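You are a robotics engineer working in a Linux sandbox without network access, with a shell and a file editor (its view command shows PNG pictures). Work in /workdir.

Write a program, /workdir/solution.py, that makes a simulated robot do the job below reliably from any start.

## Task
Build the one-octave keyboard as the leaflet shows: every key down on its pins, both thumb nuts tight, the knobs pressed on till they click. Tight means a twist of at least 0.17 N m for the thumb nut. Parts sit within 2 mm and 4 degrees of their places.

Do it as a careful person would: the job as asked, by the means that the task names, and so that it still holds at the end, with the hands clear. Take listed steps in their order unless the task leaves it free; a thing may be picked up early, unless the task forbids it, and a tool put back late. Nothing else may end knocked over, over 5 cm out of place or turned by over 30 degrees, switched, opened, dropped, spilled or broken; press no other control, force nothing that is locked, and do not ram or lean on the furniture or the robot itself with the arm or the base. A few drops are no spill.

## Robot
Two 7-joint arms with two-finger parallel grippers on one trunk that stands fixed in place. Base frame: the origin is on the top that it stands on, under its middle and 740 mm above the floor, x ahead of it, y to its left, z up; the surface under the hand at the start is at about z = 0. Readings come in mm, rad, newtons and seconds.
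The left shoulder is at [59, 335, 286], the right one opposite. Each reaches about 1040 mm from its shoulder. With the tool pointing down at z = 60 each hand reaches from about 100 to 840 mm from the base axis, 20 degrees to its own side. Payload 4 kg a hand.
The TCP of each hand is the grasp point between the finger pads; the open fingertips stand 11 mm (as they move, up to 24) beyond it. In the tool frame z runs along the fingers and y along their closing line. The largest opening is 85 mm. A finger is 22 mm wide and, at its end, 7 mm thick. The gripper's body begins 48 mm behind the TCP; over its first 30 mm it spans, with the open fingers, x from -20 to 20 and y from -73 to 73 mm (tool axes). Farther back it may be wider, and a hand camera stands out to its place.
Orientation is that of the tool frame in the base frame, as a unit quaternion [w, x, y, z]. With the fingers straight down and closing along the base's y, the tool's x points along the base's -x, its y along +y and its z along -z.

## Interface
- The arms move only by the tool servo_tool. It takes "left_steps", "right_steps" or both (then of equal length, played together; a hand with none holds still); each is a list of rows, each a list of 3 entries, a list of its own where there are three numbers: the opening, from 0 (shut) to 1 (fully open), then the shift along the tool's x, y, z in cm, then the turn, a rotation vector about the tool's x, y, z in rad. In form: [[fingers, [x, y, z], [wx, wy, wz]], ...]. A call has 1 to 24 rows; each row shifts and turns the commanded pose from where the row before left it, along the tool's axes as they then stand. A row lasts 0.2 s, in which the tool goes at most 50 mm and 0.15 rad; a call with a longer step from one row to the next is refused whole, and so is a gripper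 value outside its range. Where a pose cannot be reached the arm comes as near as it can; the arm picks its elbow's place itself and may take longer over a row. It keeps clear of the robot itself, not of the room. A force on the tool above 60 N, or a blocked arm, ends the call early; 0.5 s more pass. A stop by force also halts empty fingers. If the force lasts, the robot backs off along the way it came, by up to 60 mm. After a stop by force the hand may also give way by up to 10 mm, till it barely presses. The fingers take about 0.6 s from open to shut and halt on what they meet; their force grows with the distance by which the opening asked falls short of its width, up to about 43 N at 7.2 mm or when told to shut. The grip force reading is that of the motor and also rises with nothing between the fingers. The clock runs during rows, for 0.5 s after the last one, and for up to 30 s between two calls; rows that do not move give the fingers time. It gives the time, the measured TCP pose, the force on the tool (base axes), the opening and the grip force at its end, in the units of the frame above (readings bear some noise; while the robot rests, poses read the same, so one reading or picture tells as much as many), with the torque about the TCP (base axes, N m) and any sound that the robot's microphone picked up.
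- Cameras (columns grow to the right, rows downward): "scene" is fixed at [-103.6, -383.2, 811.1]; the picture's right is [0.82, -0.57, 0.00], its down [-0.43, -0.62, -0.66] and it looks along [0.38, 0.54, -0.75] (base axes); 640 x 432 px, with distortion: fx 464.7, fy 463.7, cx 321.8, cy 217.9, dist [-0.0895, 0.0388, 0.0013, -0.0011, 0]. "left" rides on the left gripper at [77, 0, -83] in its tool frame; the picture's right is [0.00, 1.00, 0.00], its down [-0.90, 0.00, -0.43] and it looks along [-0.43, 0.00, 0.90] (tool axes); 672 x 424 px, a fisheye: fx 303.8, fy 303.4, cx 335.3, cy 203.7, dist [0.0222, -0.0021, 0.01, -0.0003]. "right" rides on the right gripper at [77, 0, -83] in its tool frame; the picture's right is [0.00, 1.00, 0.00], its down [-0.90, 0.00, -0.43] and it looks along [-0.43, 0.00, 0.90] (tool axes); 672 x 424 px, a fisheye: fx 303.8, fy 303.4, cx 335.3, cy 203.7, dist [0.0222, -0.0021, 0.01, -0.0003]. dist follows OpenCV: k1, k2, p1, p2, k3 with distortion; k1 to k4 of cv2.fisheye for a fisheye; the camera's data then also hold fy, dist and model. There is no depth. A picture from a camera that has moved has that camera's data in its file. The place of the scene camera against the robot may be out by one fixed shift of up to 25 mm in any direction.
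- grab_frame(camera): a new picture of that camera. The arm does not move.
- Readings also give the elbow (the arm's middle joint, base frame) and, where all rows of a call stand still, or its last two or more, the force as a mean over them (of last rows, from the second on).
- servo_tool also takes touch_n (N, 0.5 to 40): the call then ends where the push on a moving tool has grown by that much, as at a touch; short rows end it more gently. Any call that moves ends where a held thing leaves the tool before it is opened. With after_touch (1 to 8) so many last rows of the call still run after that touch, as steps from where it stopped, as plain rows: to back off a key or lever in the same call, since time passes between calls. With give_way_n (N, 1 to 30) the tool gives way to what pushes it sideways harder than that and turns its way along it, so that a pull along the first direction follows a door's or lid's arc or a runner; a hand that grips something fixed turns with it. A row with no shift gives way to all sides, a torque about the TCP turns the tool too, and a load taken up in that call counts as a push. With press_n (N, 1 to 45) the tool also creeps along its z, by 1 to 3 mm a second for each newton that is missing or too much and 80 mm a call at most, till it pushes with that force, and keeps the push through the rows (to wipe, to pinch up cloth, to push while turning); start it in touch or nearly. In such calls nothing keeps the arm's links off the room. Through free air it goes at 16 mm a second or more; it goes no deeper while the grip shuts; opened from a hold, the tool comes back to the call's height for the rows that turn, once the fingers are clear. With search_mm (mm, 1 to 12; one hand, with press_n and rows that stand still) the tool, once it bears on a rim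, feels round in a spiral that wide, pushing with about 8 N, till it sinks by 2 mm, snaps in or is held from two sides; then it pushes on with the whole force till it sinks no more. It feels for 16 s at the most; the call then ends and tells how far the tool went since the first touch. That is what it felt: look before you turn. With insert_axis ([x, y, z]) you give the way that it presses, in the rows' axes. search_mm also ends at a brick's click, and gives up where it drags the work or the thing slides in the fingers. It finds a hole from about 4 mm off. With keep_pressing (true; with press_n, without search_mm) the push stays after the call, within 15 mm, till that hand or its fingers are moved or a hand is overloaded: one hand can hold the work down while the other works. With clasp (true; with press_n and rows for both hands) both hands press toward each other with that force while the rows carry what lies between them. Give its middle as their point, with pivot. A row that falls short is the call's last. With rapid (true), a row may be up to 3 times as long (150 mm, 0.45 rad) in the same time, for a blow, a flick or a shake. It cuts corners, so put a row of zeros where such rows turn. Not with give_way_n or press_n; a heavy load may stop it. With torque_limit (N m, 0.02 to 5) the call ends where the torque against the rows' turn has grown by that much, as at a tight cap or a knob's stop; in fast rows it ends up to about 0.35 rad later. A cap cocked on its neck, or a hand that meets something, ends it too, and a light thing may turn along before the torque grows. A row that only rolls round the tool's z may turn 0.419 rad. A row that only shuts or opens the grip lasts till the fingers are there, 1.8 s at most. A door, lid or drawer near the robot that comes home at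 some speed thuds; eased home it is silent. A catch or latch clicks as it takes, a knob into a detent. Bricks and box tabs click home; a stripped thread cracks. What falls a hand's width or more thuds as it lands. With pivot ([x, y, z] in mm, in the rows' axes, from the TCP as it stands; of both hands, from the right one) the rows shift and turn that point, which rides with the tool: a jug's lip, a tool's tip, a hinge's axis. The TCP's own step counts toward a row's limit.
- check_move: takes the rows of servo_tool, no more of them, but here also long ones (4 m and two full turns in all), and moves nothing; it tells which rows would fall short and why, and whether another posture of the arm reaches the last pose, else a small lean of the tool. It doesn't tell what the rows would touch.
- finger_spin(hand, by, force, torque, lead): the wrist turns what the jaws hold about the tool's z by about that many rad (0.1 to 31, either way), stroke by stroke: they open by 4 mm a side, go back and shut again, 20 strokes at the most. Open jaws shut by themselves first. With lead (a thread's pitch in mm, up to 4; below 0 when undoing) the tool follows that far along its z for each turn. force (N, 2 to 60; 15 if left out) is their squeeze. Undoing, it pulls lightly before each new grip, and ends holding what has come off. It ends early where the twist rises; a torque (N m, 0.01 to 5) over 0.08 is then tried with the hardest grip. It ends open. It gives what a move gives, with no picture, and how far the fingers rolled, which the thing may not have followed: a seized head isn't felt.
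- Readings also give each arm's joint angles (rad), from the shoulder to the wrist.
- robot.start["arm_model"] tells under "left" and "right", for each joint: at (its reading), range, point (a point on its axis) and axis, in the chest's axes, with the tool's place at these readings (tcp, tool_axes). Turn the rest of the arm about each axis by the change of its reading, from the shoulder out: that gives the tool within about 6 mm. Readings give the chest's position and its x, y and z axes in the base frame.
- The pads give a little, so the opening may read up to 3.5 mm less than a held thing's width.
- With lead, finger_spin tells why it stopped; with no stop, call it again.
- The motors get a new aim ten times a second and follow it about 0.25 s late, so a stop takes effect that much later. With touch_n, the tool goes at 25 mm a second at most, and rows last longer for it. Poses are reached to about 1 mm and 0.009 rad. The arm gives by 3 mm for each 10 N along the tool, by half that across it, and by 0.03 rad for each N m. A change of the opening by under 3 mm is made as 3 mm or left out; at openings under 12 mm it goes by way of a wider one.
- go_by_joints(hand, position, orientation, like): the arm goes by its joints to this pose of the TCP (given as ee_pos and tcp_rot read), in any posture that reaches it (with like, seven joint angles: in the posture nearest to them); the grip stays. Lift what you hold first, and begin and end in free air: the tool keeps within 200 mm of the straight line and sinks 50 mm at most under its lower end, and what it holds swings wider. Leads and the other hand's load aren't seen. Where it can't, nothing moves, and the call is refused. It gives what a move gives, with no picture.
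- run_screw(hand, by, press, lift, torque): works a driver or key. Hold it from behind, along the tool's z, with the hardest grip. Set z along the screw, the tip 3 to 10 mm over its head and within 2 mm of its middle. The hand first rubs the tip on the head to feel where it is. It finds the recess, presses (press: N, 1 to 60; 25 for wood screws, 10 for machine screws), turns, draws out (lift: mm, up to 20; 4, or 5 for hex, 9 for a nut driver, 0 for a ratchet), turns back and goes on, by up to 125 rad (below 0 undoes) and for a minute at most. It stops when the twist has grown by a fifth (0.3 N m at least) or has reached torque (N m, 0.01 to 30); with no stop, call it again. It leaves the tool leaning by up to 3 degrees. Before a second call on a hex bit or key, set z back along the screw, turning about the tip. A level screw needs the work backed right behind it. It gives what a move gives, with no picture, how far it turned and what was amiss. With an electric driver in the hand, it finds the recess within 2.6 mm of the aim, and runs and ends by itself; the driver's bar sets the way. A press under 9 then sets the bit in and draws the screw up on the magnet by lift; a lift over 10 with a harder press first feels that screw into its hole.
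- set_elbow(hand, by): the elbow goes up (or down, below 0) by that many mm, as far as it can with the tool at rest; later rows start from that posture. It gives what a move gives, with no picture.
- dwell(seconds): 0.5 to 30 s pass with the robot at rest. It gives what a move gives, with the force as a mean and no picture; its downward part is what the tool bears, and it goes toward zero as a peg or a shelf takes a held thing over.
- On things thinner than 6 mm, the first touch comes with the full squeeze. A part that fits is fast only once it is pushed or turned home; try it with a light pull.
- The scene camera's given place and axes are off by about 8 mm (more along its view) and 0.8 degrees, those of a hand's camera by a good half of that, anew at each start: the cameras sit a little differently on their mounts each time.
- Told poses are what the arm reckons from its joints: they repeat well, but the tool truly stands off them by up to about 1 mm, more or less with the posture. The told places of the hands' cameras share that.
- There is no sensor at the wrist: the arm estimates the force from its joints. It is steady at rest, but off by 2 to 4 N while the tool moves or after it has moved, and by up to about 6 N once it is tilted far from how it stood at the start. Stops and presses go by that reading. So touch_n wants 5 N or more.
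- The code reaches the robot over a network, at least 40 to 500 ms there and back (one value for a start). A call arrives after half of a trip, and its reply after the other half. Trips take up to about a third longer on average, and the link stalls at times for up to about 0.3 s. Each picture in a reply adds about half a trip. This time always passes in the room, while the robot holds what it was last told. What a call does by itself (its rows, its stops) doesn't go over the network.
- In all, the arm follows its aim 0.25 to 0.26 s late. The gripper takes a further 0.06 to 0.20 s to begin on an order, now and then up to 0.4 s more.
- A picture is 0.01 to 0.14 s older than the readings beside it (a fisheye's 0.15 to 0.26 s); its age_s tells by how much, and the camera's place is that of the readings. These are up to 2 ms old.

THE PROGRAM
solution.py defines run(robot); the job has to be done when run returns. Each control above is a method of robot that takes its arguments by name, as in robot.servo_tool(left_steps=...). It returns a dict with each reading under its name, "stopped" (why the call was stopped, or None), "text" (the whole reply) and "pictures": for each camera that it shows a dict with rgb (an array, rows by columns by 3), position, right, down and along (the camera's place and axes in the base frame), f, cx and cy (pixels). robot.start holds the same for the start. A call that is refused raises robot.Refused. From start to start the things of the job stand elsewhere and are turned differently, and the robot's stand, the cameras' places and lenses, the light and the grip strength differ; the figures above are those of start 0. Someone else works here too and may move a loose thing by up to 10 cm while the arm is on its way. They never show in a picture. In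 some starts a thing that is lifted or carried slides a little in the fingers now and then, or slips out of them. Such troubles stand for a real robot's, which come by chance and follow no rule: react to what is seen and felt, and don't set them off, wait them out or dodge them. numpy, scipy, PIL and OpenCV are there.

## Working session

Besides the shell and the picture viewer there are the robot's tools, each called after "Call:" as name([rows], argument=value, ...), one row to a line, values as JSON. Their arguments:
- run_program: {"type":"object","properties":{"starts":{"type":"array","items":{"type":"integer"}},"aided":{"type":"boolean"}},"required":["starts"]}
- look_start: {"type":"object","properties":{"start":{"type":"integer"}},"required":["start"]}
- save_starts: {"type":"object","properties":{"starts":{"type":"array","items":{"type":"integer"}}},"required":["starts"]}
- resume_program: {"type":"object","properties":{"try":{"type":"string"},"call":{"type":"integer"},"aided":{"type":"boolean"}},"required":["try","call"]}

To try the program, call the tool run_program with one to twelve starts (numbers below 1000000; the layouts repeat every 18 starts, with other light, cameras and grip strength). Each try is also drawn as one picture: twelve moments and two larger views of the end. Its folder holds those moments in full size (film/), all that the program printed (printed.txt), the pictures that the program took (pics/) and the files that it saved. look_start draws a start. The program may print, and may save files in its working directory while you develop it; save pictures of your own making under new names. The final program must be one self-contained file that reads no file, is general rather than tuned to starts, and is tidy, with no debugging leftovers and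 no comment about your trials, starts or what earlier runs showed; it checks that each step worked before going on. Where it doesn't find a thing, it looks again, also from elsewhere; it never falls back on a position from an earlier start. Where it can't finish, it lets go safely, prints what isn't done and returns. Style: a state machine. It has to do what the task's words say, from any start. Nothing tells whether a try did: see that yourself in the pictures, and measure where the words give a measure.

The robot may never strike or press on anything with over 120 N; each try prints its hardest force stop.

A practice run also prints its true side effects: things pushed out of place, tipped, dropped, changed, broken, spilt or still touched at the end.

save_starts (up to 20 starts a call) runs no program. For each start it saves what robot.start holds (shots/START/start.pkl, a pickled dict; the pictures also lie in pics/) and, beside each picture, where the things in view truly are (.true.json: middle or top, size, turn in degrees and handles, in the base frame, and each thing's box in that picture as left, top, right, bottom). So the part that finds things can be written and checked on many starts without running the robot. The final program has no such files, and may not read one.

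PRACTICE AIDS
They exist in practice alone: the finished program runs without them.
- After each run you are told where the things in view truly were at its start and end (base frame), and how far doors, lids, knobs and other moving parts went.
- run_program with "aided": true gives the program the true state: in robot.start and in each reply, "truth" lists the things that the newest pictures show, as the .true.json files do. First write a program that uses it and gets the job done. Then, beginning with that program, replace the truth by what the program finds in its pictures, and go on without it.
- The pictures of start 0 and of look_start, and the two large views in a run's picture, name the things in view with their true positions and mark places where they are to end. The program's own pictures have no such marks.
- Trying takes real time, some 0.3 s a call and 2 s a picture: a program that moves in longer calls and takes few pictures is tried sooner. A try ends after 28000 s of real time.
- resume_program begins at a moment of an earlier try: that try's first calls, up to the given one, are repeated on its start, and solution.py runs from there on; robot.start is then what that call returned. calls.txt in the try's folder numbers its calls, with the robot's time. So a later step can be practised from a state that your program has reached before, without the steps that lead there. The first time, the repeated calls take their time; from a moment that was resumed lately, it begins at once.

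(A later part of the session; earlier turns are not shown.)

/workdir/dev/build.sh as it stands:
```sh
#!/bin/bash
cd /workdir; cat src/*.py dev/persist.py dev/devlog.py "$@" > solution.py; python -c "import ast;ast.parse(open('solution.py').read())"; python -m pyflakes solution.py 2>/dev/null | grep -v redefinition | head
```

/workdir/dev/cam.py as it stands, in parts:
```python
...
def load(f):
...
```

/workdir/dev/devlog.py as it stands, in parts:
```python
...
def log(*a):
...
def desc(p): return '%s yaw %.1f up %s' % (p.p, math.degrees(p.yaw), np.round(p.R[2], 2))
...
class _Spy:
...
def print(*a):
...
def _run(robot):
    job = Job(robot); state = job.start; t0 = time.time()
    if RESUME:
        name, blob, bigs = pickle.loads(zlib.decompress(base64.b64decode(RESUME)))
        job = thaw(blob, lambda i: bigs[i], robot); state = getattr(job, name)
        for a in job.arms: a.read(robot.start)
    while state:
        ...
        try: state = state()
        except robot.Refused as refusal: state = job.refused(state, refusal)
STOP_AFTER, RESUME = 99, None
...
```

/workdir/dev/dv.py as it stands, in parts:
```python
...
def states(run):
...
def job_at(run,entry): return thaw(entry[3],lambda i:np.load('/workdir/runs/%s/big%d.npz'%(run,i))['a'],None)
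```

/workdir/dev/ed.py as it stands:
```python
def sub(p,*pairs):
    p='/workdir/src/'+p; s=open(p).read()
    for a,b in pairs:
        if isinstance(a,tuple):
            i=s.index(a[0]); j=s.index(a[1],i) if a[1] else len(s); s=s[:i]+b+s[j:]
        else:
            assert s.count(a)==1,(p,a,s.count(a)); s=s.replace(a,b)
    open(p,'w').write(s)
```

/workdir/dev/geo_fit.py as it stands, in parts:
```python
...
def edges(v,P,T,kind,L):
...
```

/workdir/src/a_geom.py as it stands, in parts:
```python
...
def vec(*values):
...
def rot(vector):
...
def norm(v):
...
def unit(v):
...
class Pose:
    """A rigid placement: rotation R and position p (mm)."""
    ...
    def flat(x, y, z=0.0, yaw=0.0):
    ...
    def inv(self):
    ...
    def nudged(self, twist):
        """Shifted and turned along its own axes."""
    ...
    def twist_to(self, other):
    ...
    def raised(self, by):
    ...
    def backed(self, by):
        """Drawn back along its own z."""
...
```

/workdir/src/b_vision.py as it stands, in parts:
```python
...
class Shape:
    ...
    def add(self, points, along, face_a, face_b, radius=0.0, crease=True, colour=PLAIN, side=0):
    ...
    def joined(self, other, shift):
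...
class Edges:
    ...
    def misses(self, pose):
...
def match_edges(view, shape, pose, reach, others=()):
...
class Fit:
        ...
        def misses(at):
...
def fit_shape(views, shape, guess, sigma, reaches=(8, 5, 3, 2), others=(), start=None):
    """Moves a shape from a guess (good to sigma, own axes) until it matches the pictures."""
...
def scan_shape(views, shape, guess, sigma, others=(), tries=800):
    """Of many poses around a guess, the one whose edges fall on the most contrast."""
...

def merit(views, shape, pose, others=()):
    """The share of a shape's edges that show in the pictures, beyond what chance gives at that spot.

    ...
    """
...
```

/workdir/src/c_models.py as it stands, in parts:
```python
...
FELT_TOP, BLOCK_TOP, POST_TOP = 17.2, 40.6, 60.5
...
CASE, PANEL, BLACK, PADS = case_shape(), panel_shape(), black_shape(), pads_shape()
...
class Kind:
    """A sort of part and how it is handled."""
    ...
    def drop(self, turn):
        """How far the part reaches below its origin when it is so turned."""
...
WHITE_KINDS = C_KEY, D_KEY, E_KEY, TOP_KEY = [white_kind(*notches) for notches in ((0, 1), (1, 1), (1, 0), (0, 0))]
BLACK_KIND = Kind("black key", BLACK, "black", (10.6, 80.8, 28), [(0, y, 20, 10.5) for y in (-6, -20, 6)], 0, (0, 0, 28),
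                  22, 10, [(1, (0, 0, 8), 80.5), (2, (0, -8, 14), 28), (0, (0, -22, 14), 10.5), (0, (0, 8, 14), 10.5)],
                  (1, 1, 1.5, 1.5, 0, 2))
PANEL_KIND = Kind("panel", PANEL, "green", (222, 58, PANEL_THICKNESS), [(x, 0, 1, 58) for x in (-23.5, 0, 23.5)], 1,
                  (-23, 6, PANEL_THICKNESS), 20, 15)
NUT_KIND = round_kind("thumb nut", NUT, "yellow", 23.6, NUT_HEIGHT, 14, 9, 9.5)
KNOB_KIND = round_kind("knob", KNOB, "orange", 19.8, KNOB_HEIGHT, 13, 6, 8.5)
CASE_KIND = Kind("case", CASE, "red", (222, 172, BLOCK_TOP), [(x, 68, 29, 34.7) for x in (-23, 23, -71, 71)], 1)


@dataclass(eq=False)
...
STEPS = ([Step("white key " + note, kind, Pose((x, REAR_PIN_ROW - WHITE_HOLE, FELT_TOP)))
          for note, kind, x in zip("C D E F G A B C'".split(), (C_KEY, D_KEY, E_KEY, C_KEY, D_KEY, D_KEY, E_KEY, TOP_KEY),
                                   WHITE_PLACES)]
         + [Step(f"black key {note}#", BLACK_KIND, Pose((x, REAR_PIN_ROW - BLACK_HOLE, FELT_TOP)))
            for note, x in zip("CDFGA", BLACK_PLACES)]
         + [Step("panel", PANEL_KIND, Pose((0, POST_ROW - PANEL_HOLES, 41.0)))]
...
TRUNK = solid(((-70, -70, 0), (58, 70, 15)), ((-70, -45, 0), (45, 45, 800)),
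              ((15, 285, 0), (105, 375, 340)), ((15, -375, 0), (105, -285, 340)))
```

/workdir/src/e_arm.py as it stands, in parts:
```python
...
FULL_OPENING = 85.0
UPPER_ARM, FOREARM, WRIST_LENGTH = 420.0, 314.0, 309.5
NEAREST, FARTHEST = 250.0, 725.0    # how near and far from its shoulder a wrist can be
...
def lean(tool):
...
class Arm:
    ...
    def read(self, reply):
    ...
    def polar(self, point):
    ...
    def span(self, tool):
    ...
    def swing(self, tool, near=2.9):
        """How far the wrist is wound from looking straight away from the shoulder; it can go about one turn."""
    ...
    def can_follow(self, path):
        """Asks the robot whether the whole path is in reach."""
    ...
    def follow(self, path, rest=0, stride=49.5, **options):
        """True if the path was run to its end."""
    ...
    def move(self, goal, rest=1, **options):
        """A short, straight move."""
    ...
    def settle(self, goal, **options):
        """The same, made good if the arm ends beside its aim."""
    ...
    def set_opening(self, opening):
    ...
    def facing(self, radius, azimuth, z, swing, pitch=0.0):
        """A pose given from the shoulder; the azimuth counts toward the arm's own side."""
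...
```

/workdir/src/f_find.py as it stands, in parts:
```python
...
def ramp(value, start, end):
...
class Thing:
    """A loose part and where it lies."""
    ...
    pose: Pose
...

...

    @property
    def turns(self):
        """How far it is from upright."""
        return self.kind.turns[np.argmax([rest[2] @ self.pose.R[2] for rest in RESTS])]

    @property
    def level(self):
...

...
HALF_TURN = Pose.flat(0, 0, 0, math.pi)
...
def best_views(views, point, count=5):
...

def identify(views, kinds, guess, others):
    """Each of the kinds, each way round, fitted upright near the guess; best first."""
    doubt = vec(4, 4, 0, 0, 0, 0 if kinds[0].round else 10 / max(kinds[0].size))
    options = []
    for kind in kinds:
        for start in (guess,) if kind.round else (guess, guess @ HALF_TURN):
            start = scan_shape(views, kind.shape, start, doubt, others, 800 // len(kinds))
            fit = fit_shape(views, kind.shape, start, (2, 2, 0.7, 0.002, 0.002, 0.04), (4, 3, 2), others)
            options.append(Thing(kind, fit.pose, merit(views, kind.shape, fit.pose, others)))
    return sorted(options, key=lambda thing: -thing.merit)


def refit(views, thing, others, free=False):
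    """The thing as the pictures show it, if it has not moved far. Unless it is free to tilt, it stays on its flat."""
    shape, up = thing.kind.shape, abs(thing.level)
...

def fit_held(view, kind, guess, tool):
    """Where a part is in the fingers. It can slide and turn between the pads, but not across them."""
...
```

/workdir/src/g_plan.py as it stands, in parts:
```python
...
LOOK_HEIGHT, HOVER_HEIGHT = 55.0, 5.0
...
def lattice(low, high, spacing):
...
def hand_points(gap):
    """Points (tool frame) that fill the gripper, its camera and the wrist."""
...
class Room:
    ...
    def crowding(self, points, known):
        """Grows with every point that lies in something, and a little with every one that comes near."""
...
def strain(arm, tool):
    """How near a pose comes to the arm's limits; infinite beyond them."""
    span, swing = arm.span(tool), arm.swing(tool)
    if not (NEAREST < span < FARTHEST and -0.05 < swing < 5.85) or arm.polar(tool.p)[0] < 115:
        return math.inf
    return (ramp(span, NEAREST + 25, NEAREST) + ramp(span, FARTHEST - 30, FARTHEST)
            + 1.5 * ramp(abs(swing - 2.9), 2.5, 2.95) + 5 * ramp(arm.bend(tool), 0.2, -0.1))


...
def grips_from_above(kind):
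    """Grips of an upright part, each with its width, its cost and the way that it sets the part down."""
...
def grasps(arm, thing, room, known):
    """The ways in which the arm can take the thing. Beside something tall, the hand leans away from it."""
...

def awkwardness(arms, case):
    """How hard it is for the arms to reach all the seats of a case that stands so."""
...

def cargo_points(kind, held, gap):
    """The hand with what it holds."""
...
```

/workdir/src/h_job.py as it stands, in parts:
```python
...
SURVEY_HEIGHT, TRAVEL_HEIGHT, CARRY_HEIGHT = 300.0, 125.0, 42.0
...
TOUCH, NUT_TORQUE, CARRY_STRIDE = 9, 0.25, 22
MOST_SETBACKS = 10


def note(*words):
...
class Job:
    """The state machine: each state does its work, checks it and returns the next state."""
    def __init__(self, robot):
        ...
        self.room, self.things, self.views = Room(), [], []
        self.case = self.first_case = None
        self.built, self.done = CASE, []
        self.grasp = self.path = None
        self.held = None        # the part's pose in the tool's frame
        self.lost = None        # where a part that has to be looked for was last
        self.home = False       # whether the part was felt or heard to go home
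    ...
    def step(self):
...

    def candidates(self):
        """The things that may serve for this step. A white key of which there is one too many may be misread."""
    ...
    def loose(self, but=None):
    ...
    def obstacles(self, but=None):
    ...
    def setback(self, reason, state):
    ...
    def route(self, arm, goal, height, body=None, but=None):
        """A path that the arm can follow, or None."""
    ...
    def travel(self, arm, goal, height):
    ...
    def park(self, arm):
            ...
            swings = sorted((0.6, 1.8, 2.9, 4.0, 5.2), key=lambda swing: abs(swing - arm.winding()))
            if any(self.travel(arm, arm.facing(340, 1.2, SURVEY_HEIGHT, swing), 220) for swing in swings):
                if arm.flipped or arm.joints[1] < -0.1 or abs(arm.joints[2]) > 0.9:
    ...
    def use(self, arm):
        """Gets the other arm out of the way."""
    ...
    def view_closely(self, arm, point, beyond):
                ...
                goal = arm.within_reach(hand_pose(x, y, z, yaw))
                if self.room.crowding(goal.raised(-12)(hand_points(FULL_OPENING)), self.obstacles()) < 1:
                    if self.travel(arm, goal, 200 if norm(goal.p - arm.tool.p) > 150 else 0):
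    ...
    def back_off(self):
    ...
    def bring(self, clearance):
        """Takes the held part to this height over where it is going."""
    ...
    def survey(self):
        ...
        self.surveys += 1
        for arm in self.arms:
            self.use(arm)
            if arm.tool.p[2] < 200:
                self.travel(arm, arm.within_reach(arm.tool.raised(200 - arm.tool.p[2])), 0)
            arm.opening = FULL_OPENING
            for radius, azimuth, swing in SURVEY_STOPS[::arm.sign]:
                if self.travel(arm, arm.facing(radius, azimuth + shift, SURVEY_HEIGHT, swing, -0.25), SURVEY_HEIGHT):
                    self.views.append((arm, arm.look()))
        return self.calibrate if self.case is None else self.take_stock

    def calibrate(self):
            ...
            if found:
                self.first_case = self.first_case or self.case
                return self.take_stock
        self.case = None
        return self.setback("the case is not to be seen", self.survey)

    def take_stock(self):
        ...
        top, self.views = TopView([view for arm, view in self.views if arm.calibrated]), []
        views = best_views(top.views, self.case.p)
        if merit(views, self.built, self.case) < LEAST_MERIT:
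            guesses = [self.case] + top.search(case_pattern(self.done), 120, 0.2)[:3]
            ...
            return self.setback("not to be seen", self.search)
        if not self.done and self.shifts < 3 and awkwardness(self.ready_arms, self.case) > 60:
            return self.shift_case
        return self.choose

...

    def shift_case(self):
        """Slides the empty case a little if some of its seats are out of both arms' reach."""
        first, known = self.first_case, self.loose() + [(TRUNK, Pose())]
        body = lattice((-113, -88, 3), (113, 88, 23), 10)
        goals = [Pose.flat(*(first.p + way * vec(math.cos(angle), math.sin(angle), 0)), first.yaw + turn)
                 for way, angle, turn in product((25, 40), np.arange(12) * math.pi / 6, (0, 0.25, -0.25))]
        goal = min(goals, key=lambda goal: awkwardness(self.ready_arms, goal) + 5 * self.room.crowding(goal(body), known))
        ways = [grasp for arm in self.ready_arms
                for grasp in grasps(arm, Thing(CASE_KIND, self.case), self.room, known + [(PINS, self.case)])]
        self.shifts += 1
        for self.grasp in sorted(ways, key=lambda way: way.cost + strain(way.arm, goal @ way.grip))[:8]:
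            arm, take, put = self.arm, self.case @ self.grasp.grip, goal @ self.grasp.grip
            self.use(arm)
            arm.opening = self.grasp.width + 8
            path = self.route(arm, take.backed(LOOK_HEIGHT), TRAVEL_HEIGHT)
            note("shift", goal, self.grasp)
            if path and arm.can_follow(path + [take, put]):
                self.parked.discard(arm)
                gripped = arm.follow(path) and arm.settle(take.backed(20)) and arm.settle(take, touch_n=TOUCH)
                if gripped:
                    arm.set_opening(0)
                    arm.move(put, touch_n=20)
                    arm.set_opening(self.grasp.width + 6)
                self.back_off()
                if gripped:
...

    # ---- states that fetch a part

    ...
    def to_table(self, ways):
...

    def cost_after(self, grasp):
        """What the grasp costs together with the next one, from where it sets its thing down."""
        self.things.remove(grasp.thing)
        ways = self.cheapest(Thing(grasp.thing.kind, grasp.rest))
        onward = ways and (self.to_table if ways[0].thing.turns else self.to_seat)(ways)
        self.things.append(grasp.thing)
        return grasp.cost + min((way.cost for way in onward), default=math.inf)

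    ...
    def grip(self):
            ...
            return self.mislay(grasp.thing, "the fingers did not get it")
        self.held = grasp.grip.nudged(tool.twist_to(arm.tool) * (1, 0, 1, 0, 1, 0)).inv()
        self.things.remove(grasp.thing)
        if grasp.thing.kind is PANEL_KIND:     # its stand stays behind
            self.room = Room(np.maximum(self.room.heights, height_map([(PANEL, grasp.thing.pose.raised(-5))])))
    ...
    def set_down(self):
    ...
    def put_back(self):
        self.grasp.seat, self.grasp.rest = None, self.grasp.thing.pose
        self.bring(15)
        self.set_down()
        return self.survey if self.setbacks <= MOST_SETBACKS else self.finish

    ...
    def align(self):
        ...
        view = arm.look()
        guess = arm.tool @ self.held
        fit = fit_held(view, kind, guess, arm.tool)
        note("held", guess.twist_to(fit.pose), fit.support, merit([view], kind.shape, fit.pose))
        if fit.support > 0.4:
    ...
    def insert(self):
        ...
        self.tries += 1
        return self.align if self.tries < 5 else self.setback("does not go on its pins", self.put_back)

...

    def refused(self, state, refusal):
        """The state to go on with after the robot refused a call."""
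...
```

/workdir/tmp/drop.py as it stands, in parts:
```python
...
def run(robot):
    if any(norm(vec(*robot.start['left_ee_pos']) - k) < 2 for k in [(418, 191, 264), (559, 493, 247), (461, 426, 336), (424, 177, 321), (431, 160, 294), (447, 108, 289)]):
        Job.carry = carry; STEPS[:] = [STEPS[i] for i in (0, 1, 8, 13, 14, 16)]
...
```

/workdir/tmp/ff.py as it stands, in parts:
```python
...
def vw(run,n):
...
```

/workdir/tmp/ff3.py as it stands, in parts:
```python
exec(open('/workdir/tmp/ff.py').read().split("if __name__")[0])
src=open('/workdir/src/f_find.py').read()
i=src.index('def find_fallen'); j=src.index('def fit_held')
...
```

View /workdir/tmp/a.png

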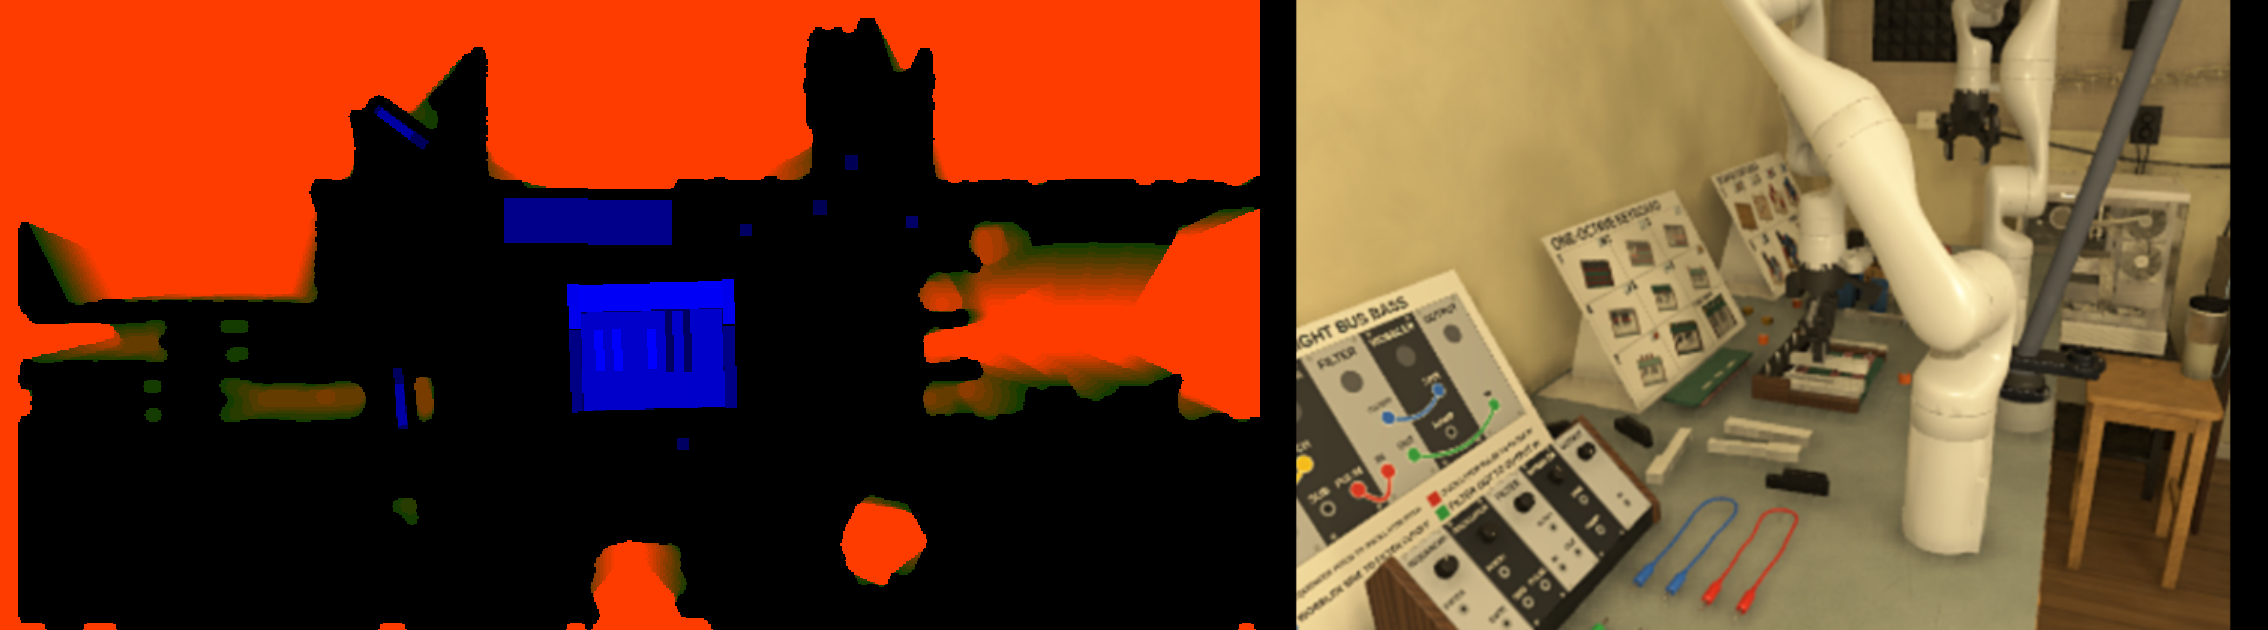

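```bash
cd /workdir && cat > tmp/k4.py <<'EOF'
exec(open('/workdir/tmp/ff.py').read().split("if __name__")[0])
D=pickle.load(open('tmp/held.pkl','rb')); K={s.name:s.kind for s in STEPS}; k3=[1,1,1,1e3,1e3,1e3]
np.set_printoptions(precision=1)
def share(views,shape,place):
    matches = [match_edges(view, shape, place, 2) for view in views]
    shown = np.concatenate([match.trust * (abs(match.misses(place)) < 0.9) for match in matches])
    lengthwise = np.concatenate([abs(shape.edges[match.index, 4]) > 0.7 for match in matches])
    return np.mean([shown[group].sum() / (group.sum() + 4) for group in (lengthwise, ~lengthwise)])
def fit2(view,kind,guess,tool):
    closing = abs(guess.R.T @ tool.R[:, 1]); shape=kind.shape
    def doubt(slide, turn): return np.r_[0.3 + slide * (1 - closing) * (1, 1, 0.6), 0.003 + turn * closing]
    narrow = fit_shape([view], shape, guess, doubt(0.8, 0.002 if kind.round else 0.012), (5, 3, 2, 2))
    pads=tool@Pose((0,0,20))
    starts=[pads@Pose((dx,0,dz),rot((0,t,0)))@pads.inv()@guess for dx in (-4,0,4) for dz in (1,4,7) for t in np.arange(-3,4)*0.04]
    fits=[fit_shape([view], shape, s, doubt(1.2,0.02), (4,2)) for s in starts]
    def slid(f): return (pads.inv()@f.pose@guess.inv()@pads)
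    sc=[share([view],shape,f.pose) for f in fits]
    order=np.argsort(sc)[::-1]
    m=match_edges(view,shape,narrow.pose,2)
    def moved(f): return np.percentile(abs(m.misses(f.pose)-m.misses(narrow.pose)),97)
    out=[(sc[i],moved(fits[i]),Pose().twist_to(slid(fits[i]))) for i in order]
    return share([view],shape,narrow.pose),[o for o in out if o[1]>2.5][0]
part=int(sys.argv[1]); R=[]
for run,n,name,p,Rm,w,seat in D[part::2]:
    v=vw(run,n); kind=K[name]; guess=v.tool@Pose(p,Rm)
    s0,(s1,mv,t)=fit2(v,kind,guess,v.tool); R.append((name.split()[0],s0,s1))
    if s1>s0-0.03: print(run[1:3],run[9:],n,name,'%.2f %.2f px %.1f'%(s0,s1,mv),(t*k3)[[0,2,4]],flush=True)
EOF
time (python tmp/k4.py 0 > tmp/o1.txt & python tmp/k4.py 1 > tmp/o2.txt; wait); cat tmp/o1.txt tmp/o2.txt | sort -k4,5
```

```text
13 10 44 black key D# 0.79 0.83 px 2.7 [  0.4   0.3 -17.3]
13 10 50 black key G# 0.74 0.73 px 2.7 [ 0.3  0.4 22.1]
13 10 53 black key A# 0.65 0.67 px 6.8 [ 0.5  3.6 11.8]
13 11 49 black key D# 0.74 0.83 px 2.5 [  0.4   0.1 -31.5]
13 11 56 black key D# 0.48 0.53 px 9.8 [  0.4   0.8 122.1]
13 11 59 black key F# 0.73 0.73 px 3.2 [-0.3  0.5 25.9]
13 11 62 black key G# 0.58 0.56 px 14.2 [-4.5  0.9 80.6]
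13 11 91 black key G# 0.75 0.79 px 4.9 [  -3.1    7.3 -110.7]
13 6 48 black key D# 0.82 0.79 px 5.6 [-0.9  3.6 43.2]
13 6 51 black key F# 0.69 0.69 px 3.4 [ 0.2  0.6 30.4]
13 6 58 black key G# 0.70 0.72 px 2.6 [-0.1  1.4 30. ]
14 12 44 black key D# 0.69 0.70 px 6.2 [-1.1  3.9 40.8]
14 12 47 black key F# 0.64 0.69 px 3.9 [-1.   1.  38.2]
14 12 50 black key G# 0.74 0.72 px 2.7 [ 0.1  0.5 32. ]
14 13 43 black key C# 0.74 0.74 px 10.6 [  0.6   1.2 131.5]
14 13 46 black key D# 0.68 0.75 px 4.4 [-0.6  1.1 76.5]
14 13 49 black key F# 0.52 0.55 px 14.6 [ -3.5   3.1 118.2]
14 14 51 black key D# 0.63 0.70 px 10.2 [ -0.6   0.9 132.8]
14 14 54 black key F# 0.65 0.72 px 10.7 [ -2.7   6.6 123.6]
14 14 57 black key G# 0.64 0.62 px 2.7 [ -0.8   0.9 -49.5]
14 14 60 black key A# 0.68 0.73 px 6.0 [-2.6  1.3 24.7]
14 16 65 black key F# 0.51 0.61 px 7.4 [ -3.9   4.7 -69.7]
14 16 68 black key G# 0.54 0.61 px 4.0 [-0.  -0.3 57.4]
14 17 64 black key F# 0.56 0.65 px 10.5 [ -0.4   1.3 117. ]
14 17 67 black key G# 0.60 0.63 px 2.9 [ -0.6   0.7 -40.6]
14 17 70 black key A# 0.74 0.79 px 4.7 [-0.7  1.5 61.2]
14 4 41 black key C# 0.78 0.79 px 2.8 [ 0.5  0.  23.6]
14 4 44 black key D# 0.74 0.75 px 3.0 [  0.3   0.8 -57.2]
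14 4 47 black key F# 0.75 0.80 px 3.1 [ 0.1  0.5 26.9]
14 4 53 black key G# 0.65 0.69 px 5.5 [-2.7  1.1  9.5]
14 5 44 black key D# 0.66 0.68 px 4.2 [-0.7  3.6 10.7]
14 5 47 black key F# 0.73 0.74 px 6.7 [-0.7  3.7 43.2]
14 5 50 black key G# 0.69 0.70 px 2.6 [ -0.6   0.9 -34.2]
14 5 53 black key A# 0.67 0.70 px 9.9 [-2.5  6.6 79.2]
14 9 41 black key C# 0.53 0.56 px 14.9 [-4.2  1.1 94.8]
14 9 60 black key D# 0.74 0.74 px 2.6 [  0.4  -0.2 -13.6]
14 9 63 black key F# 0.73 0.74 px 2.7 [  0.5  -0.1 -12.8]
14 9 66 black key G# 0.73 0.70 px 2.8 [-0.3 -0.3 22.2]
14 13 61 left thumb nut 0.60 0.58 px 3.9 [  -0.4    1.1 -115.6]
13 6 79 level knob 0.79 0.87 px 3.9 [ -0.5   1.2 122.2]
14 17 88 level knob 0.33 0.50 px 4.6 [ -4.3   3.9 -39.2]
13 10 56 panel 0.63 0.77 px 6.4 [ -1.7   3.3 -68.8]
14 14 63 panel 0.65 0.64 px 2.8 [  0.2   1.3 -22.9]
14 17 73 panel 0.72 0.71 px 3.3 [-0.8  0.2  0.8]
13 6 64 panel 0.75 0.80 px 3.4 [-0.8  0.4  3.2]
14 4 59 panel 0.77 0.74 px 4.1 [-1.3  0.6 -1.6]
14 4 73 pitch knob 0.72 0.69 px 2.6 [-0.4  0.8 82.8]
14 14 75 tone knob 0.74 0.72 px 3.3 [ -0.1   1.  114.9]
14 17 85 tone knob 0.76 0.74 px 2.9 [ -3.8   3.7 -52.4]
13 10 23 white key E 0.74 0.74 px 2.8 [ -0.5   2.4 -29.1]
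13 10 35 white key B 0.74 0.73 px 12.0 [-4.6  1.7  6.9]
13 10 38 white key C' 0.74 0.74 px 10.7 [-0.8  5.1 34.6]
13 11 35 white key B 0.37 0.61 px 18.1 [  0.1   3.1 141.6]
13 6 21 white key C 0.56 0.80 px 7.2 [-0.6  2.6 40.8]
14 12 23 white key E 0.75 0.77 px 6.6 [ -0.8   6.7 -82.7]
14 12 29 white key G 0.80 0.82 px 3.9 [  0.    3.7 -58.7]
14 13 26 white key F 0.41 0.67 px 11.5 [  0.6   7.9 -18.5]
14 14 17 white key C 0.77 0.77 px 11.9 [  4.    1.  -47.4]
14 14 20 white key D 0.71 0.73 px 13.1 [  3.4   0.8 -49.9]
14 14 26 white key F 0.70 0.86 px 3.0 [ -0.3   5.4 -30. ]
14 16 26 white key F 0.49 0.62 px 4.2 [ -3.6   6.4 -46.8]
14 16 42 white key F 0.30 0.58 px 16.8 [ 2.1  8.5 31.1]
14 16 56 white key C' 0.90 0.87 px 2.9 [ -0.1   1.9 -52.6]
14 17 28 white key E 0.67 0.66 px 2.9 [ 0.8 -1.  39.8]
14 17 35 white key G 0.76 0.79 px 10.7 [  3.2   0.1 -29.8]
14 17 55 white key C' 0.78 0.84 px 10.2 [  3.    0.2 -29.7]
14 4 20 white key D 0.69 0.67 px 7.8 [ -1.    0.2 -61.3]
14 5 26 white key F 0.71 0.77 px 6.3 [ -2.8   5.2 -49.1]
14 5 32 white key A 0.76 0.75 px 3.3 [ -3.2   6.4 -62.3]
14 9 32 white key A 0.66 0.70 px 16.9 [  5.   -1.4 -42.3]
real	0m43.484s
user	1m24.983s
sys	0m0.302s
```

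```bash
cd /workdir && python - <<'EOF'
exec(open('dev/ed.py').read())
sub('b_vision.py',
(("def merit(",None),'''def agreement(views, shape, pose, others=()):
    """The share of a shape's edges that show in the pictures. Its ends count as much as its sides."""
    matches = [match_edges(view, shape, pose, 2, others) for view in views]
    shown = np.concatenate([match.trust * (abs(match.misses(pose)) < 0.9) for match in matches])
    lengthwise = np.concatenate([abs(shape.edges[match.index, 4]) > 0.7 for match in matches])
    return np.mean([shown[group].sum() / (group.sum() + 4) for group in (lengthwise, ~lengthwise)])


def merit(views, shape, pose, others=()):
    """The same, beyond what chance gives at that spot."""
    beside = [pose.nudged(vec(x, y, 0, 0, 0, 0)) for x in (-5, 5) for y in (-5, 5)]
    return agreement(views, shape, pose, others) - np.mean([agreement(views, shape, place, others) for place in beside])
'''))
sub('f_find.py',
(("def identify(","def refit("),'''def identify(views, kinds, guess, others):
    """Each of the kinds, each way round, fitted upright near the guess; best first."""
    def fitted(kind, start):
        pose = fit_shape(views, kind.shape, start, (2, 2, 0.7, 0.002, 0.002, 0.04), (4, 3, 2), others).pose
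        return Thing(kind, pose, merit(views, kind.shape, pose, others))
    doubt = vec(4, 4, 0, 0, 0, 0 if kinds[0].round else 10 / max(kinds[0].size))
    options = [fitted(kind, scan_shape(views, kind.shape, start, doubt, others, 800 // len(kinds)))
               for kind in kinds for start in ((guess,) if kind.round else (guess, guess @ HALF_TURN))]
    leader = max(options, key=lambda thing: thing.merit)
    options += [fitted(kind, start) for kind in kinds for start in (guess, leader.pose)]
    return sorted(options, key=lambda thing: -thing.merit)


'''),
(("def fit_held(",None),'''def fit_held(view, kind, gripped, lead):
    """Where a part is in the fingers: as it was gripped, unless a pose that it may have slid to leads by so much."""
    closing, pads = abs(gripped.R.T @ view.tool.R[:, 1]), view.tool.backed(-20)

    def fitted(start, slide, turn, reaches):
        doubt = np.r_[0.3 + slide * (1 - closing) * (1, 1, 0.6), 0.003 + turn * closing]
        fit = fit_shape([view], kind.shape, start, doubt, reaches)
        return agreement([view], kind.shape, fit.pose), fit
    score, fit = fitted(gripped, 0.8, 0.002 if kind.round else 0.012, (5, 3, 2, 2))
    slid = []
    for along, down, turn in product((-4, 0, 4), (1, 4, 7), np.arange(-3, 4) * 0.04):
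        other = fitted(pads @ Pose((along, 0, down), rot(turn * Y)) @ pads.inv() @ gripped, 1.2, 0.02, (4, 2))
        slid.append((other[0] - 0.01 * math.hypot(along, down) - 0.3 * abs(turn), *other))
    _, other_score, other_fit = max(slid, key=lambda option: option[0])
    return other_fit if other_score > score + lead else fit
'''))
sub('c_models.py',
('''CASE_KIND = Kind("case", CASE, "red", (222, 172, BLOCK_TOP), [(x, 68, 29, 34.7) for x in (-23, 23, -71, 71)], 1)''',
'''CASE_KIND = Kind("case", CASE, "red", (222, 172, BLOCK_TOP),
                 [(x, 66.2, low, 34.7) for low in (29, 34.5) for x in (-23, 23, -71, 71)], 1)
KEY_KINDS = WHITE_KINDS + [BLACK_KIND]'''))
sub('g_plan.py',
('''    span, swing = arm.span(tool), arm.swing(tool)
    if not (NEAREST < span < FARTHEST and -0.05 < swing < 5.85) or arm.polar(tool.p)[0] < 115:
        return math.inf
    return (ramp(span, NEAREST + 25, NEAREST) + ramp(span, FARTHEST - 30, FARTHEST)
''','''    span, swing = arm.span(tool), arm.swing(tool)
    to_other = min(norm((point - arm.shoulder * (1, -1, 1))[:2]) for point in (tool.p, tool.backed(WRIST_LENGTH).p))
    if not (NEAREST < span < FARTHEST and -0.05 < swing < 5.85) or arm.polar(tool.p)[0] < 115 or to_other < 155:
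        return math.inf
    return (ramp(span, NEAREST + 25, NEAREST) + ramp(span, FARTHEST - 30, FARTHEST) + 3 * ramp(to_other, 200, 155)
'''),
(("def awkwardness(","def cargo_points"),'''def awkwardness(arms, case, steps):
    """How hard it is for the arms to reach these seats of a case that stands so."""
    def toil(step):
        least = 100
        for grip, _, cost, _ in sorted(grips_from_above(step.kind), key=lambda grip: grip[2]):
            if cost < least and (cost == 0 or step.kind is not NUT_KIND):
                least = min(least, *(cost + strain(arm, case @ step.seat @ grip) for arm in arms))
        return least
    return sum(map(toil, steps))


def better_place(arms, case, steps, room, known):
    """Where the case had best be slid to, over free table and no farther than these steps need."""
    body = lattice((-117, -92, 3), (117, 92, 23), 10)

    def cost(goal):
        way, far = case.twist_to(goal), norm(goal.p - case.p)
        swept = np.vstack([case.nudged(way * share)(body) for share in np.linspace(1, 0, 1 + int(far / 50), False)])
        return awkwardness(arms, goal, steps) + 3 * room.crowding(swept, known) + 0.03 * far + 5 * abs(way[5])
    moves = product((25, 45, 80, 115, 150), np.arange(12) * math.pi / 6, (0, 0.2, -0.2))
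    return min((case @ Pose.flat(far * math.cos(angle), far * math.sin(angle), 0, turn) for far, angle, turn in moves), key=cost)


'''))
sub('h_job.py',
("MOST_SETBACKS = 10\n","SLIDE_LEADS = (0.13, 0.08, 0.3, 0.03)      # for each try to fit a part, how clear a slide in the fingers has to be\nMOST_SETBACKS = 10\n"),
("        self.case = self.first_case = None\n","        self.case = None\n"),
("                self.first_case = self.first_case or self.case\n",""),
("        self.held = None        # the part's pose in the tool's frame\n","        self.held = self.gripped = None     # the part's pose in the tool's frame, now and when it was taken\n"),
("    def candidates(self):",'''    @property
    def stage(self):
        """The steps that the case has to stand right for: first the keys, then all the rest."""
        return [step for step in STEPS[len(self.done):] if (step.kind in KEY_KINDS) == (self.step.kind in KEY_KINDS)]

    def candidates(self):'''),
("            if any(self.travel(arm, arm.facing(340, 1.2, SURVEY_HEIGHT, swing), 220) for swing in swings):",
 "            goals = [arm.facing(340, 1.2, SURVEY_HEIGHT, swing) for swing in swings]\n            if any(self.travel(arm, goal, height) for height in (220, 0) for goal in goals):"),
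("                if self.room.crowding(goal.raised(-12)(hand_points(FULL_OPENING)), self.obstacles()) < 1:",
 "                body = goal.raised(-12)(hand_points(FULL_OPENING))\n                if strain(arm, goal) < math.inf and self.room.crowding(body, self.obstacles()) < 1:"),
("        return self.calibrate if self.case is None else self.take_stock\n",
 "        if not any(arm.calibrated or self.case is None for arm, _ in self.views):\n            return self.setback(\"no hand could look around\", self.survey)\n        return self.calibrate if self.case is None else self.take_stock\n"),
("        views = best_views(top.views, self.case.p)\n","        views = best_views(top.views, self.case.p) or top.views\n"),
("        if not self.done and self.shifts < 3 and awkwardness(self.ready_arms, self.case) > 60:\n            return self.shift_case\n",""),
(("    def shift_case(self):","    # ---- states that fetch"),'''    def shift_case(self):
        """Slides the case by its rear block, because some of its seats are out of both arms' reach."""
        self.shifts += 1
        goal = better_place(self.ready_arms, self.case, self.stage, self.room, self.loose() + [(TRUNK, Pose())])
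        ways = [grasp for arm in self.ready_arms
                for grasp in grasps(arm, Thing(CASE_KIND, self.case), self.room, self.obstacles())]
        for self.grasp in sorted(ways, key=lambda way: way.cost + strain(way.arm, goal @ way.grip))[:8]:
            arm, take, put = self.arm, self.case @ self.grasp.grip, goal @ self.grasp.grip
            self.use(arm)
            arm.opening = self.grasp.opening
            path = self.route(arm, take.backed(LOOK_HEIGHT), TRAVEL_HEIGHT)
            note("shift", goal, self.grasp)
            if path and arm.can_follow(path + [take, put, put.backed(LOOK_HEIGHT)]):
                self.parked.discard(arm)
                if arm.follow(path) and arm.settle(take.backed(25)) and arm.settle(take, touch_n=TOUCH):
                    arm.set_opening(0)
                    arm.move(put, touch_n=25)
                    self.case = self.case.nudged(self.case.twist_to(arm.tool @ self.grasp.grip.inv()) * (1, 1, 0, 0, 0, 1))
                    arm.set_opening(self.grasp.width + 5)
                self.back_off()
                return self.survey
        return self.choose

'''),
("        for arm in self.arms:\n            if arm.flipped:\n                self.park(arm)\n",
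 "        for arm in self.arms:\n            if arm.flipped:\n                self.park(arm)\n        if self.shifts < 4 and not self.step.kind.round and awkwardness(self.ready_arms, self.case, self.stage) > 60:\n            return self.shift_case\n"),
('''        self.held = grasp.grip.nudged(tool.twist_to(arm.tool) * (1, 0, 1, 0, 1, 0)).inv()
        self.things.remove(grasp.thing)
''','''        self.things.remove(grasp.thing)
        if arm.gap > grasp.width + 0.6 and norm(grasp.grip.twist_to(grasp.take)[3:]) > 0.1:     # it stays askew
            self.grasp = grasp = (self.asides(grasp.take) + [grasp])[0]
        self.held = self.gripped = grasp.grip.nudged(tool.twist_to(arm.tool) * (1, 0, 1, 0, 1, 0)).inv()
'''),
("    def cost_after(self, grasp):",'''    def asides(self, grip):
        """Ways to set the part in the fingers down on a free spot."""
        if self.grasp.thing.kind is PANEL_KIND:
            return []
        return self.to_table([replace(self.grasp, grip=grip, seat=None)])

    def cost_after(self, grasp):'''),
('''        self.grasp.seat, self.grasp.rest = None, self.grasp.thing.pose
        self.bring(15)
        self.set_down()
''','''        for self.grasp in self.asides(self.held.inv()) + [replace(self.grasp, seat=None, rest=self.grasp.thing.pose)]:
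            if self.bring(15):
                break
        self.set_down()
'''),
('''        guess = arm.tool @ self.held
        fit = fit_held(view, kind, guess, arm.tool)
''','''        guess = arm.tool @ self.gripped
        fit = fit_held(view, kind, guess, SLIDE_LEADS[self.tries])
'''),
("return self.align if self.tries < 5 else","return self.align if self.tries < len(SLIDE_LEADS) else"),
)
EOF
cat > tmp/k6.py <<'EOF'
exec(open('/workdir/tmp/ff.py').read().split("if __name__")[0])
run='014_start2'
for a in states(run):
    if a[2]=='shift_case': job=job_at(run,a); break
print([round(awkwardness(job.arms,job.case,[s]),1) for s in STEPS])
job.done=STEPS[:13]; job.things=[t for t in job.things if t.kind not in KEY_KINDS]
for s in job.done: job.built=job.built.joined(s.kind.shape,s.seat.p)
t0=time.time(); goal=better_place(job.arms,job.case,job.stage,job.room,job.loose()+[(TRUNK,Pose())]); print(goal.p,math.degrees(goal.yaw),time.time()-t0,[round(awkwardness(job.arms,goal,[s]),1) for s in job.stage])
ways=[g for arm in job.arms for g in grasps(arm,Thing(CASE_KIND,job.case),job.room,job.obstacles())]
for w in sorted(ways,key=lambda w:w.cost+strain(w.arm,goal@w.grip))[:8]: print(w.arm.side,w.grip((0,0,23)).round(1),lean(w.grip).round(2),w.opening,round(w.cost,2),strain(w.arm,goal@w.grip))
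print([(t.kind.name,t.pose.p.round()) for t in job.things])
EOF
python tmp/k6.py
```

```text
[np.float64(0.6), np.float64(1.0), np.float64(1.3), np.float64(1.4), np.float64(1.6), np.float64(1.6), np.float64(1.2), np.float64(0.6), np.float64(1.0), np.float64(1.1), np.float64(1.7), np.float64(2.0), np.float64(2.0), np.float64(15.0), 100, 100, np.float64(1.9), np.float64(2.0), 100]
[ 337.095 -327.154    0.619] 93.57540959496825 7.7647716999053955 [np.float64(0.6), np.float64(0.6), np.float64(0.0), np.float64(1.0), np.float64(0.2), np.float64(0.0)]
right [-16.   66.2  39.8] [ 0.  -0.5  0. ] 42.7 5.54 0.0
right [-16.   66.2  39.8] [0.  0.5 0. ] 42.7 5.54 0.0
right [-63.3  66.2  37.3] [ 0.   -0.25  0.  ] 42.7 5.94 0.004693938815184992
right [-63.3  66.2  37.3] [0.   0.25 0.  ] 42.7 5.94 0.004693938815184992
right [-64.   66.2  39.8] [ 0.  -0.5  0. ] 42.7 6.14 0.0
right [-64.   66.2  39.8] [0.  0.5 0. ] 42.7 6.14 0.0
right [-17.2  66.2  42. ] [ 0.   -0.75  0.  ] 48.7 6.19 0.0
right [-17.2  66.2  42. ] [0.   0.75 0.  ] 48.7 6.19 0.0
[('panel', array([ 481., -406.,   17.])), ('thumb nut', array([ 362., -642.,   -0.])), ('thumb nut', array([ 609., -719.,    0.])), ('knob', array([ 235., -654.,    0.])), ('knob', array([ 483., -590.,   -0.])), ('knob', array([ 480., -725.,    0.]))]
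```

```bash
cd /workdir && ls shots | xargs; python - <<'EOF'
import pickle
for s in (0,18,36,54,2):
    try: print(s,pickle.load(open('/workdir/shots/%d/start.pkl'%s,'rb'))['left_ee_pos'])
    except Exception as e: print(e)
EOF
cat > dev/mkdrop.py <<'EOF'
# usage: mkdrop.py SHARE [starts without the hook] -> tmp/drop.py
import sys,pickle
keys=[tuple(round(v) for v in pickle.load(open('/workdir/shots/%s/start.pkl'%s,'rb'))['left_ee_pos']) for s in sys.argv[2:]]
open('/workdir/tmp/drop.py','w').write('''
# dev: drop some parts on the way
_rng = None; _dropped = set(); _carry = Job.carry
def carry(self):
    global _rng
    _rng = _rng or np.random.default_rng(int(abs(self.case.p[0]) * 1000))
    fresh = self.step not in _dropped; _dropped.add(self.step)
    if not fresh or _rng.random() > %s * (0.6 if self.step.kind in WHITE_KINDS else 1.2): return _carry(self)
    arm = self.arm; follow = arm.follow
    def cut(path, rest=0, stride=49.5, **o):
        del arm.follow
        k = int(_rng.integers(2, len(path) + 1)); follow(path[:k]); t = arm.tool
        if self.step.kind is not PANEL_KIND and _rng.random() < 0.5:
            t = arm.tool.raised(10); follow([t, Pose(t.p, rot(unit(_rng.normal(size=3) * (1, 1, 0)) * _rng.uniform(0.2, 0.6)) @ t.R)])
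        log('!! HOOK drops at', desc(arm.tool @ self.held))
        arm.set_opening(self.grasp.width + 20); arm.set_opening(0); follow([t] + path[k:], stride=stride); return False
    arm.follow = cut
    try: return _carry(self)
    finally: arm.__dict__.pop('follow', None)
def run(robot):
    if not any(norm(vec(*robot.start['left_ee_pos']) - k) < 2 for k in %r): Job.carry = carry
    _run(_Spy(robot))
'''%(sys.argv[1],keys))
print(keys)
EOF
grep -B8 -A3 "slipped" runs/014_start14/log.txt runs/013_start6/log.txt runs/013_start11/log.txt -h | grep -E "gap|!!" | sed -e 's/J \[[^]]*\]//' -e "s/{'touch_n': 9}/T/" -e 's/F \[[^]]*\]//' | tr -s ' ' | cut -c1-200
```

```text
0 1 10 11 12 13 14 15 16 17 18 2 3 36 4 5 54 6 7 8 9
0 [417.9, 191.1, 263.6]
18 [448.2, 307.6, 313.4]
36 [534.3, 376.9, 271.8]
54 [451.2, 303.6, 318.3]
2 [373.3, -44.7, 353.4]
#158 r 2 rows T t=313.8 [274.5, -13.2, 79.0] gap 16.6/33 
#159 r 2 rows T t=315.4 [274.4, -13.4, 68.8] gap 16.6/33 
#160 r 4 rows T t=317.1 [274.1, -13.4, 62.5] gap 0.0/26 ['stopped in row 4 (right hand): the held thing left the tool; the commanded pose is now the measured one']
#161 r 3 rows t=318.7 [274.9, -13.6, 117.2] gap 0.0/27 
!! white key F: it slipped from the fingers
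#163 r 3 rows t=320.7 [274.7, -13.1, 160.5] gap 0.0/27 
#165 r 3 rows t=322.7 [287.2, -16.6, 146.8] gap 85.1/0 
#393 l 2 rows T t=676.1 [569.2, 308.6, 45.4] gap 24.8/0 
#394 l 2 rows T t=677.5 [569.6, 308.6, 44.8] gap 24.8/0 
#395 l 2 rows T t=678.8 [569.4, 308.7, 44.5] gap 24.8/0 
#396 l 1 rows t=680.3 [569.5, 308.7, 44.5] gap 10.8/23 
#398 l 24 rows t=685.6 [438.4, 179.5, 203.9] gap 0.0/18 ['heard: thud', 'stopped in row 19 (left hand): the held thing left the tool; the commanded pose is now the measured one']
#399 l 3 rows t=687.1 [437.3, 179.2, 259.1] gap 0.0/18 
!! black key G#: it slipped from the fingers
#401 l 3 rows t=689.0 [437.3, 179.2, 258.8] gap 0.0/18 
#403 l 16 rows t=693.6 [452.8, 181.9, 146.7] gap 85.2/0 
#269 r 2 rows T t=440.6 [324.5, 186.5, 33.5] gap 36.8/0 
#270 r 2 rows T t=441.9 [323.7, 186.9, 32.3] gap 36.8/0 
#271 r 2 rows T t=443.1 [323.5, 187.1, 33.6] gap 36.8/0 
#272 r 1 rows t=444.4 [324.5, 186.5, 33.4] gap 22.4/41 
#274 r 24 rows t=446.4 [324.0, 186.0, 94.0] gap 0.0/33 ['stopped in row 5 (right hand): the held thing left the tool; the commanded pose is now the measured one']
#275 r 3 rows t=447.9 [323.4, 186.3, 149.7] gap 0.0/33 
!! white key C': it slipped from the fingers
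#277 r 3 rows t=449.7 [323.5, 186.1, 159.0] gap 0.0/33 
#279 r 24 rows t=455.8 [318.8, 186.9, 146.7] gap 84.7/0 
```

```bash
cd /workdir && sed -i 's/follow(\[t\] + path\[k:\], stride=stride); return False/follow([t]); return False/' dev/mkdrop.py && python dev/mkdrop.py 0.35 2 && python - <<'EOF'
exec(open('dev/ed.py').read())
sub('h_job.py',
(("    def refused(self",None),'''    def after_trouble(self, state, trouble):
        """The state to go on with after the robot refused a call or a reckoning failed."""
        if state == self.finish or len(self.done) == len(STEPS):
            return None if state == self.finish else self.finish
        return self.setback(repr(trouble), self.survey if self.held is None else self.put_back)


def run(robot):
    job = Job(robot)
    state = job.start
    while state:
        try:
            state = state()
        except (robot.Refused, ValueError, IndexError, cv2.error) as trouble:
            state = job.after_trouble(state, trouble)
'''))
s=open('dev/devlog.py').read()
s=s.replace("except robot.Refused as refusal: state = job.refused(state, refusal)","except (robot.Refused, ValueError, IndexError, cv2.error) as trouble:\n            import traceback; log('!! TRACE', traceback.format_exc()); state = job.after_trouble(state, trouble)")
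open('dev/devlog.py','w').write(s)
EOF
dev/build.sh tmp/drop.py; python tmp/k1.py 014_start17; cp -r src src_v2
```

```text
[(373, -45, 353)]
start17 v16 k0 0.86/0.73(k3) | v20 k0 0.86/0.69(k3) | v23 k1 0.87/0.68(k2) | v26 k2 0.75/0.65(k3) | v27 k2 0.79/0.64(k3) | v31 k0 0.76/0.66(k3) | v34 k1 0.68/0.62(k2) | v37 k1 0.78/0.71(k2) | v40 k2 0.64/0.84(k3) | v51 k2 0.77/0.66(k3) | v54 k3 0.82/0.63(k0)
```

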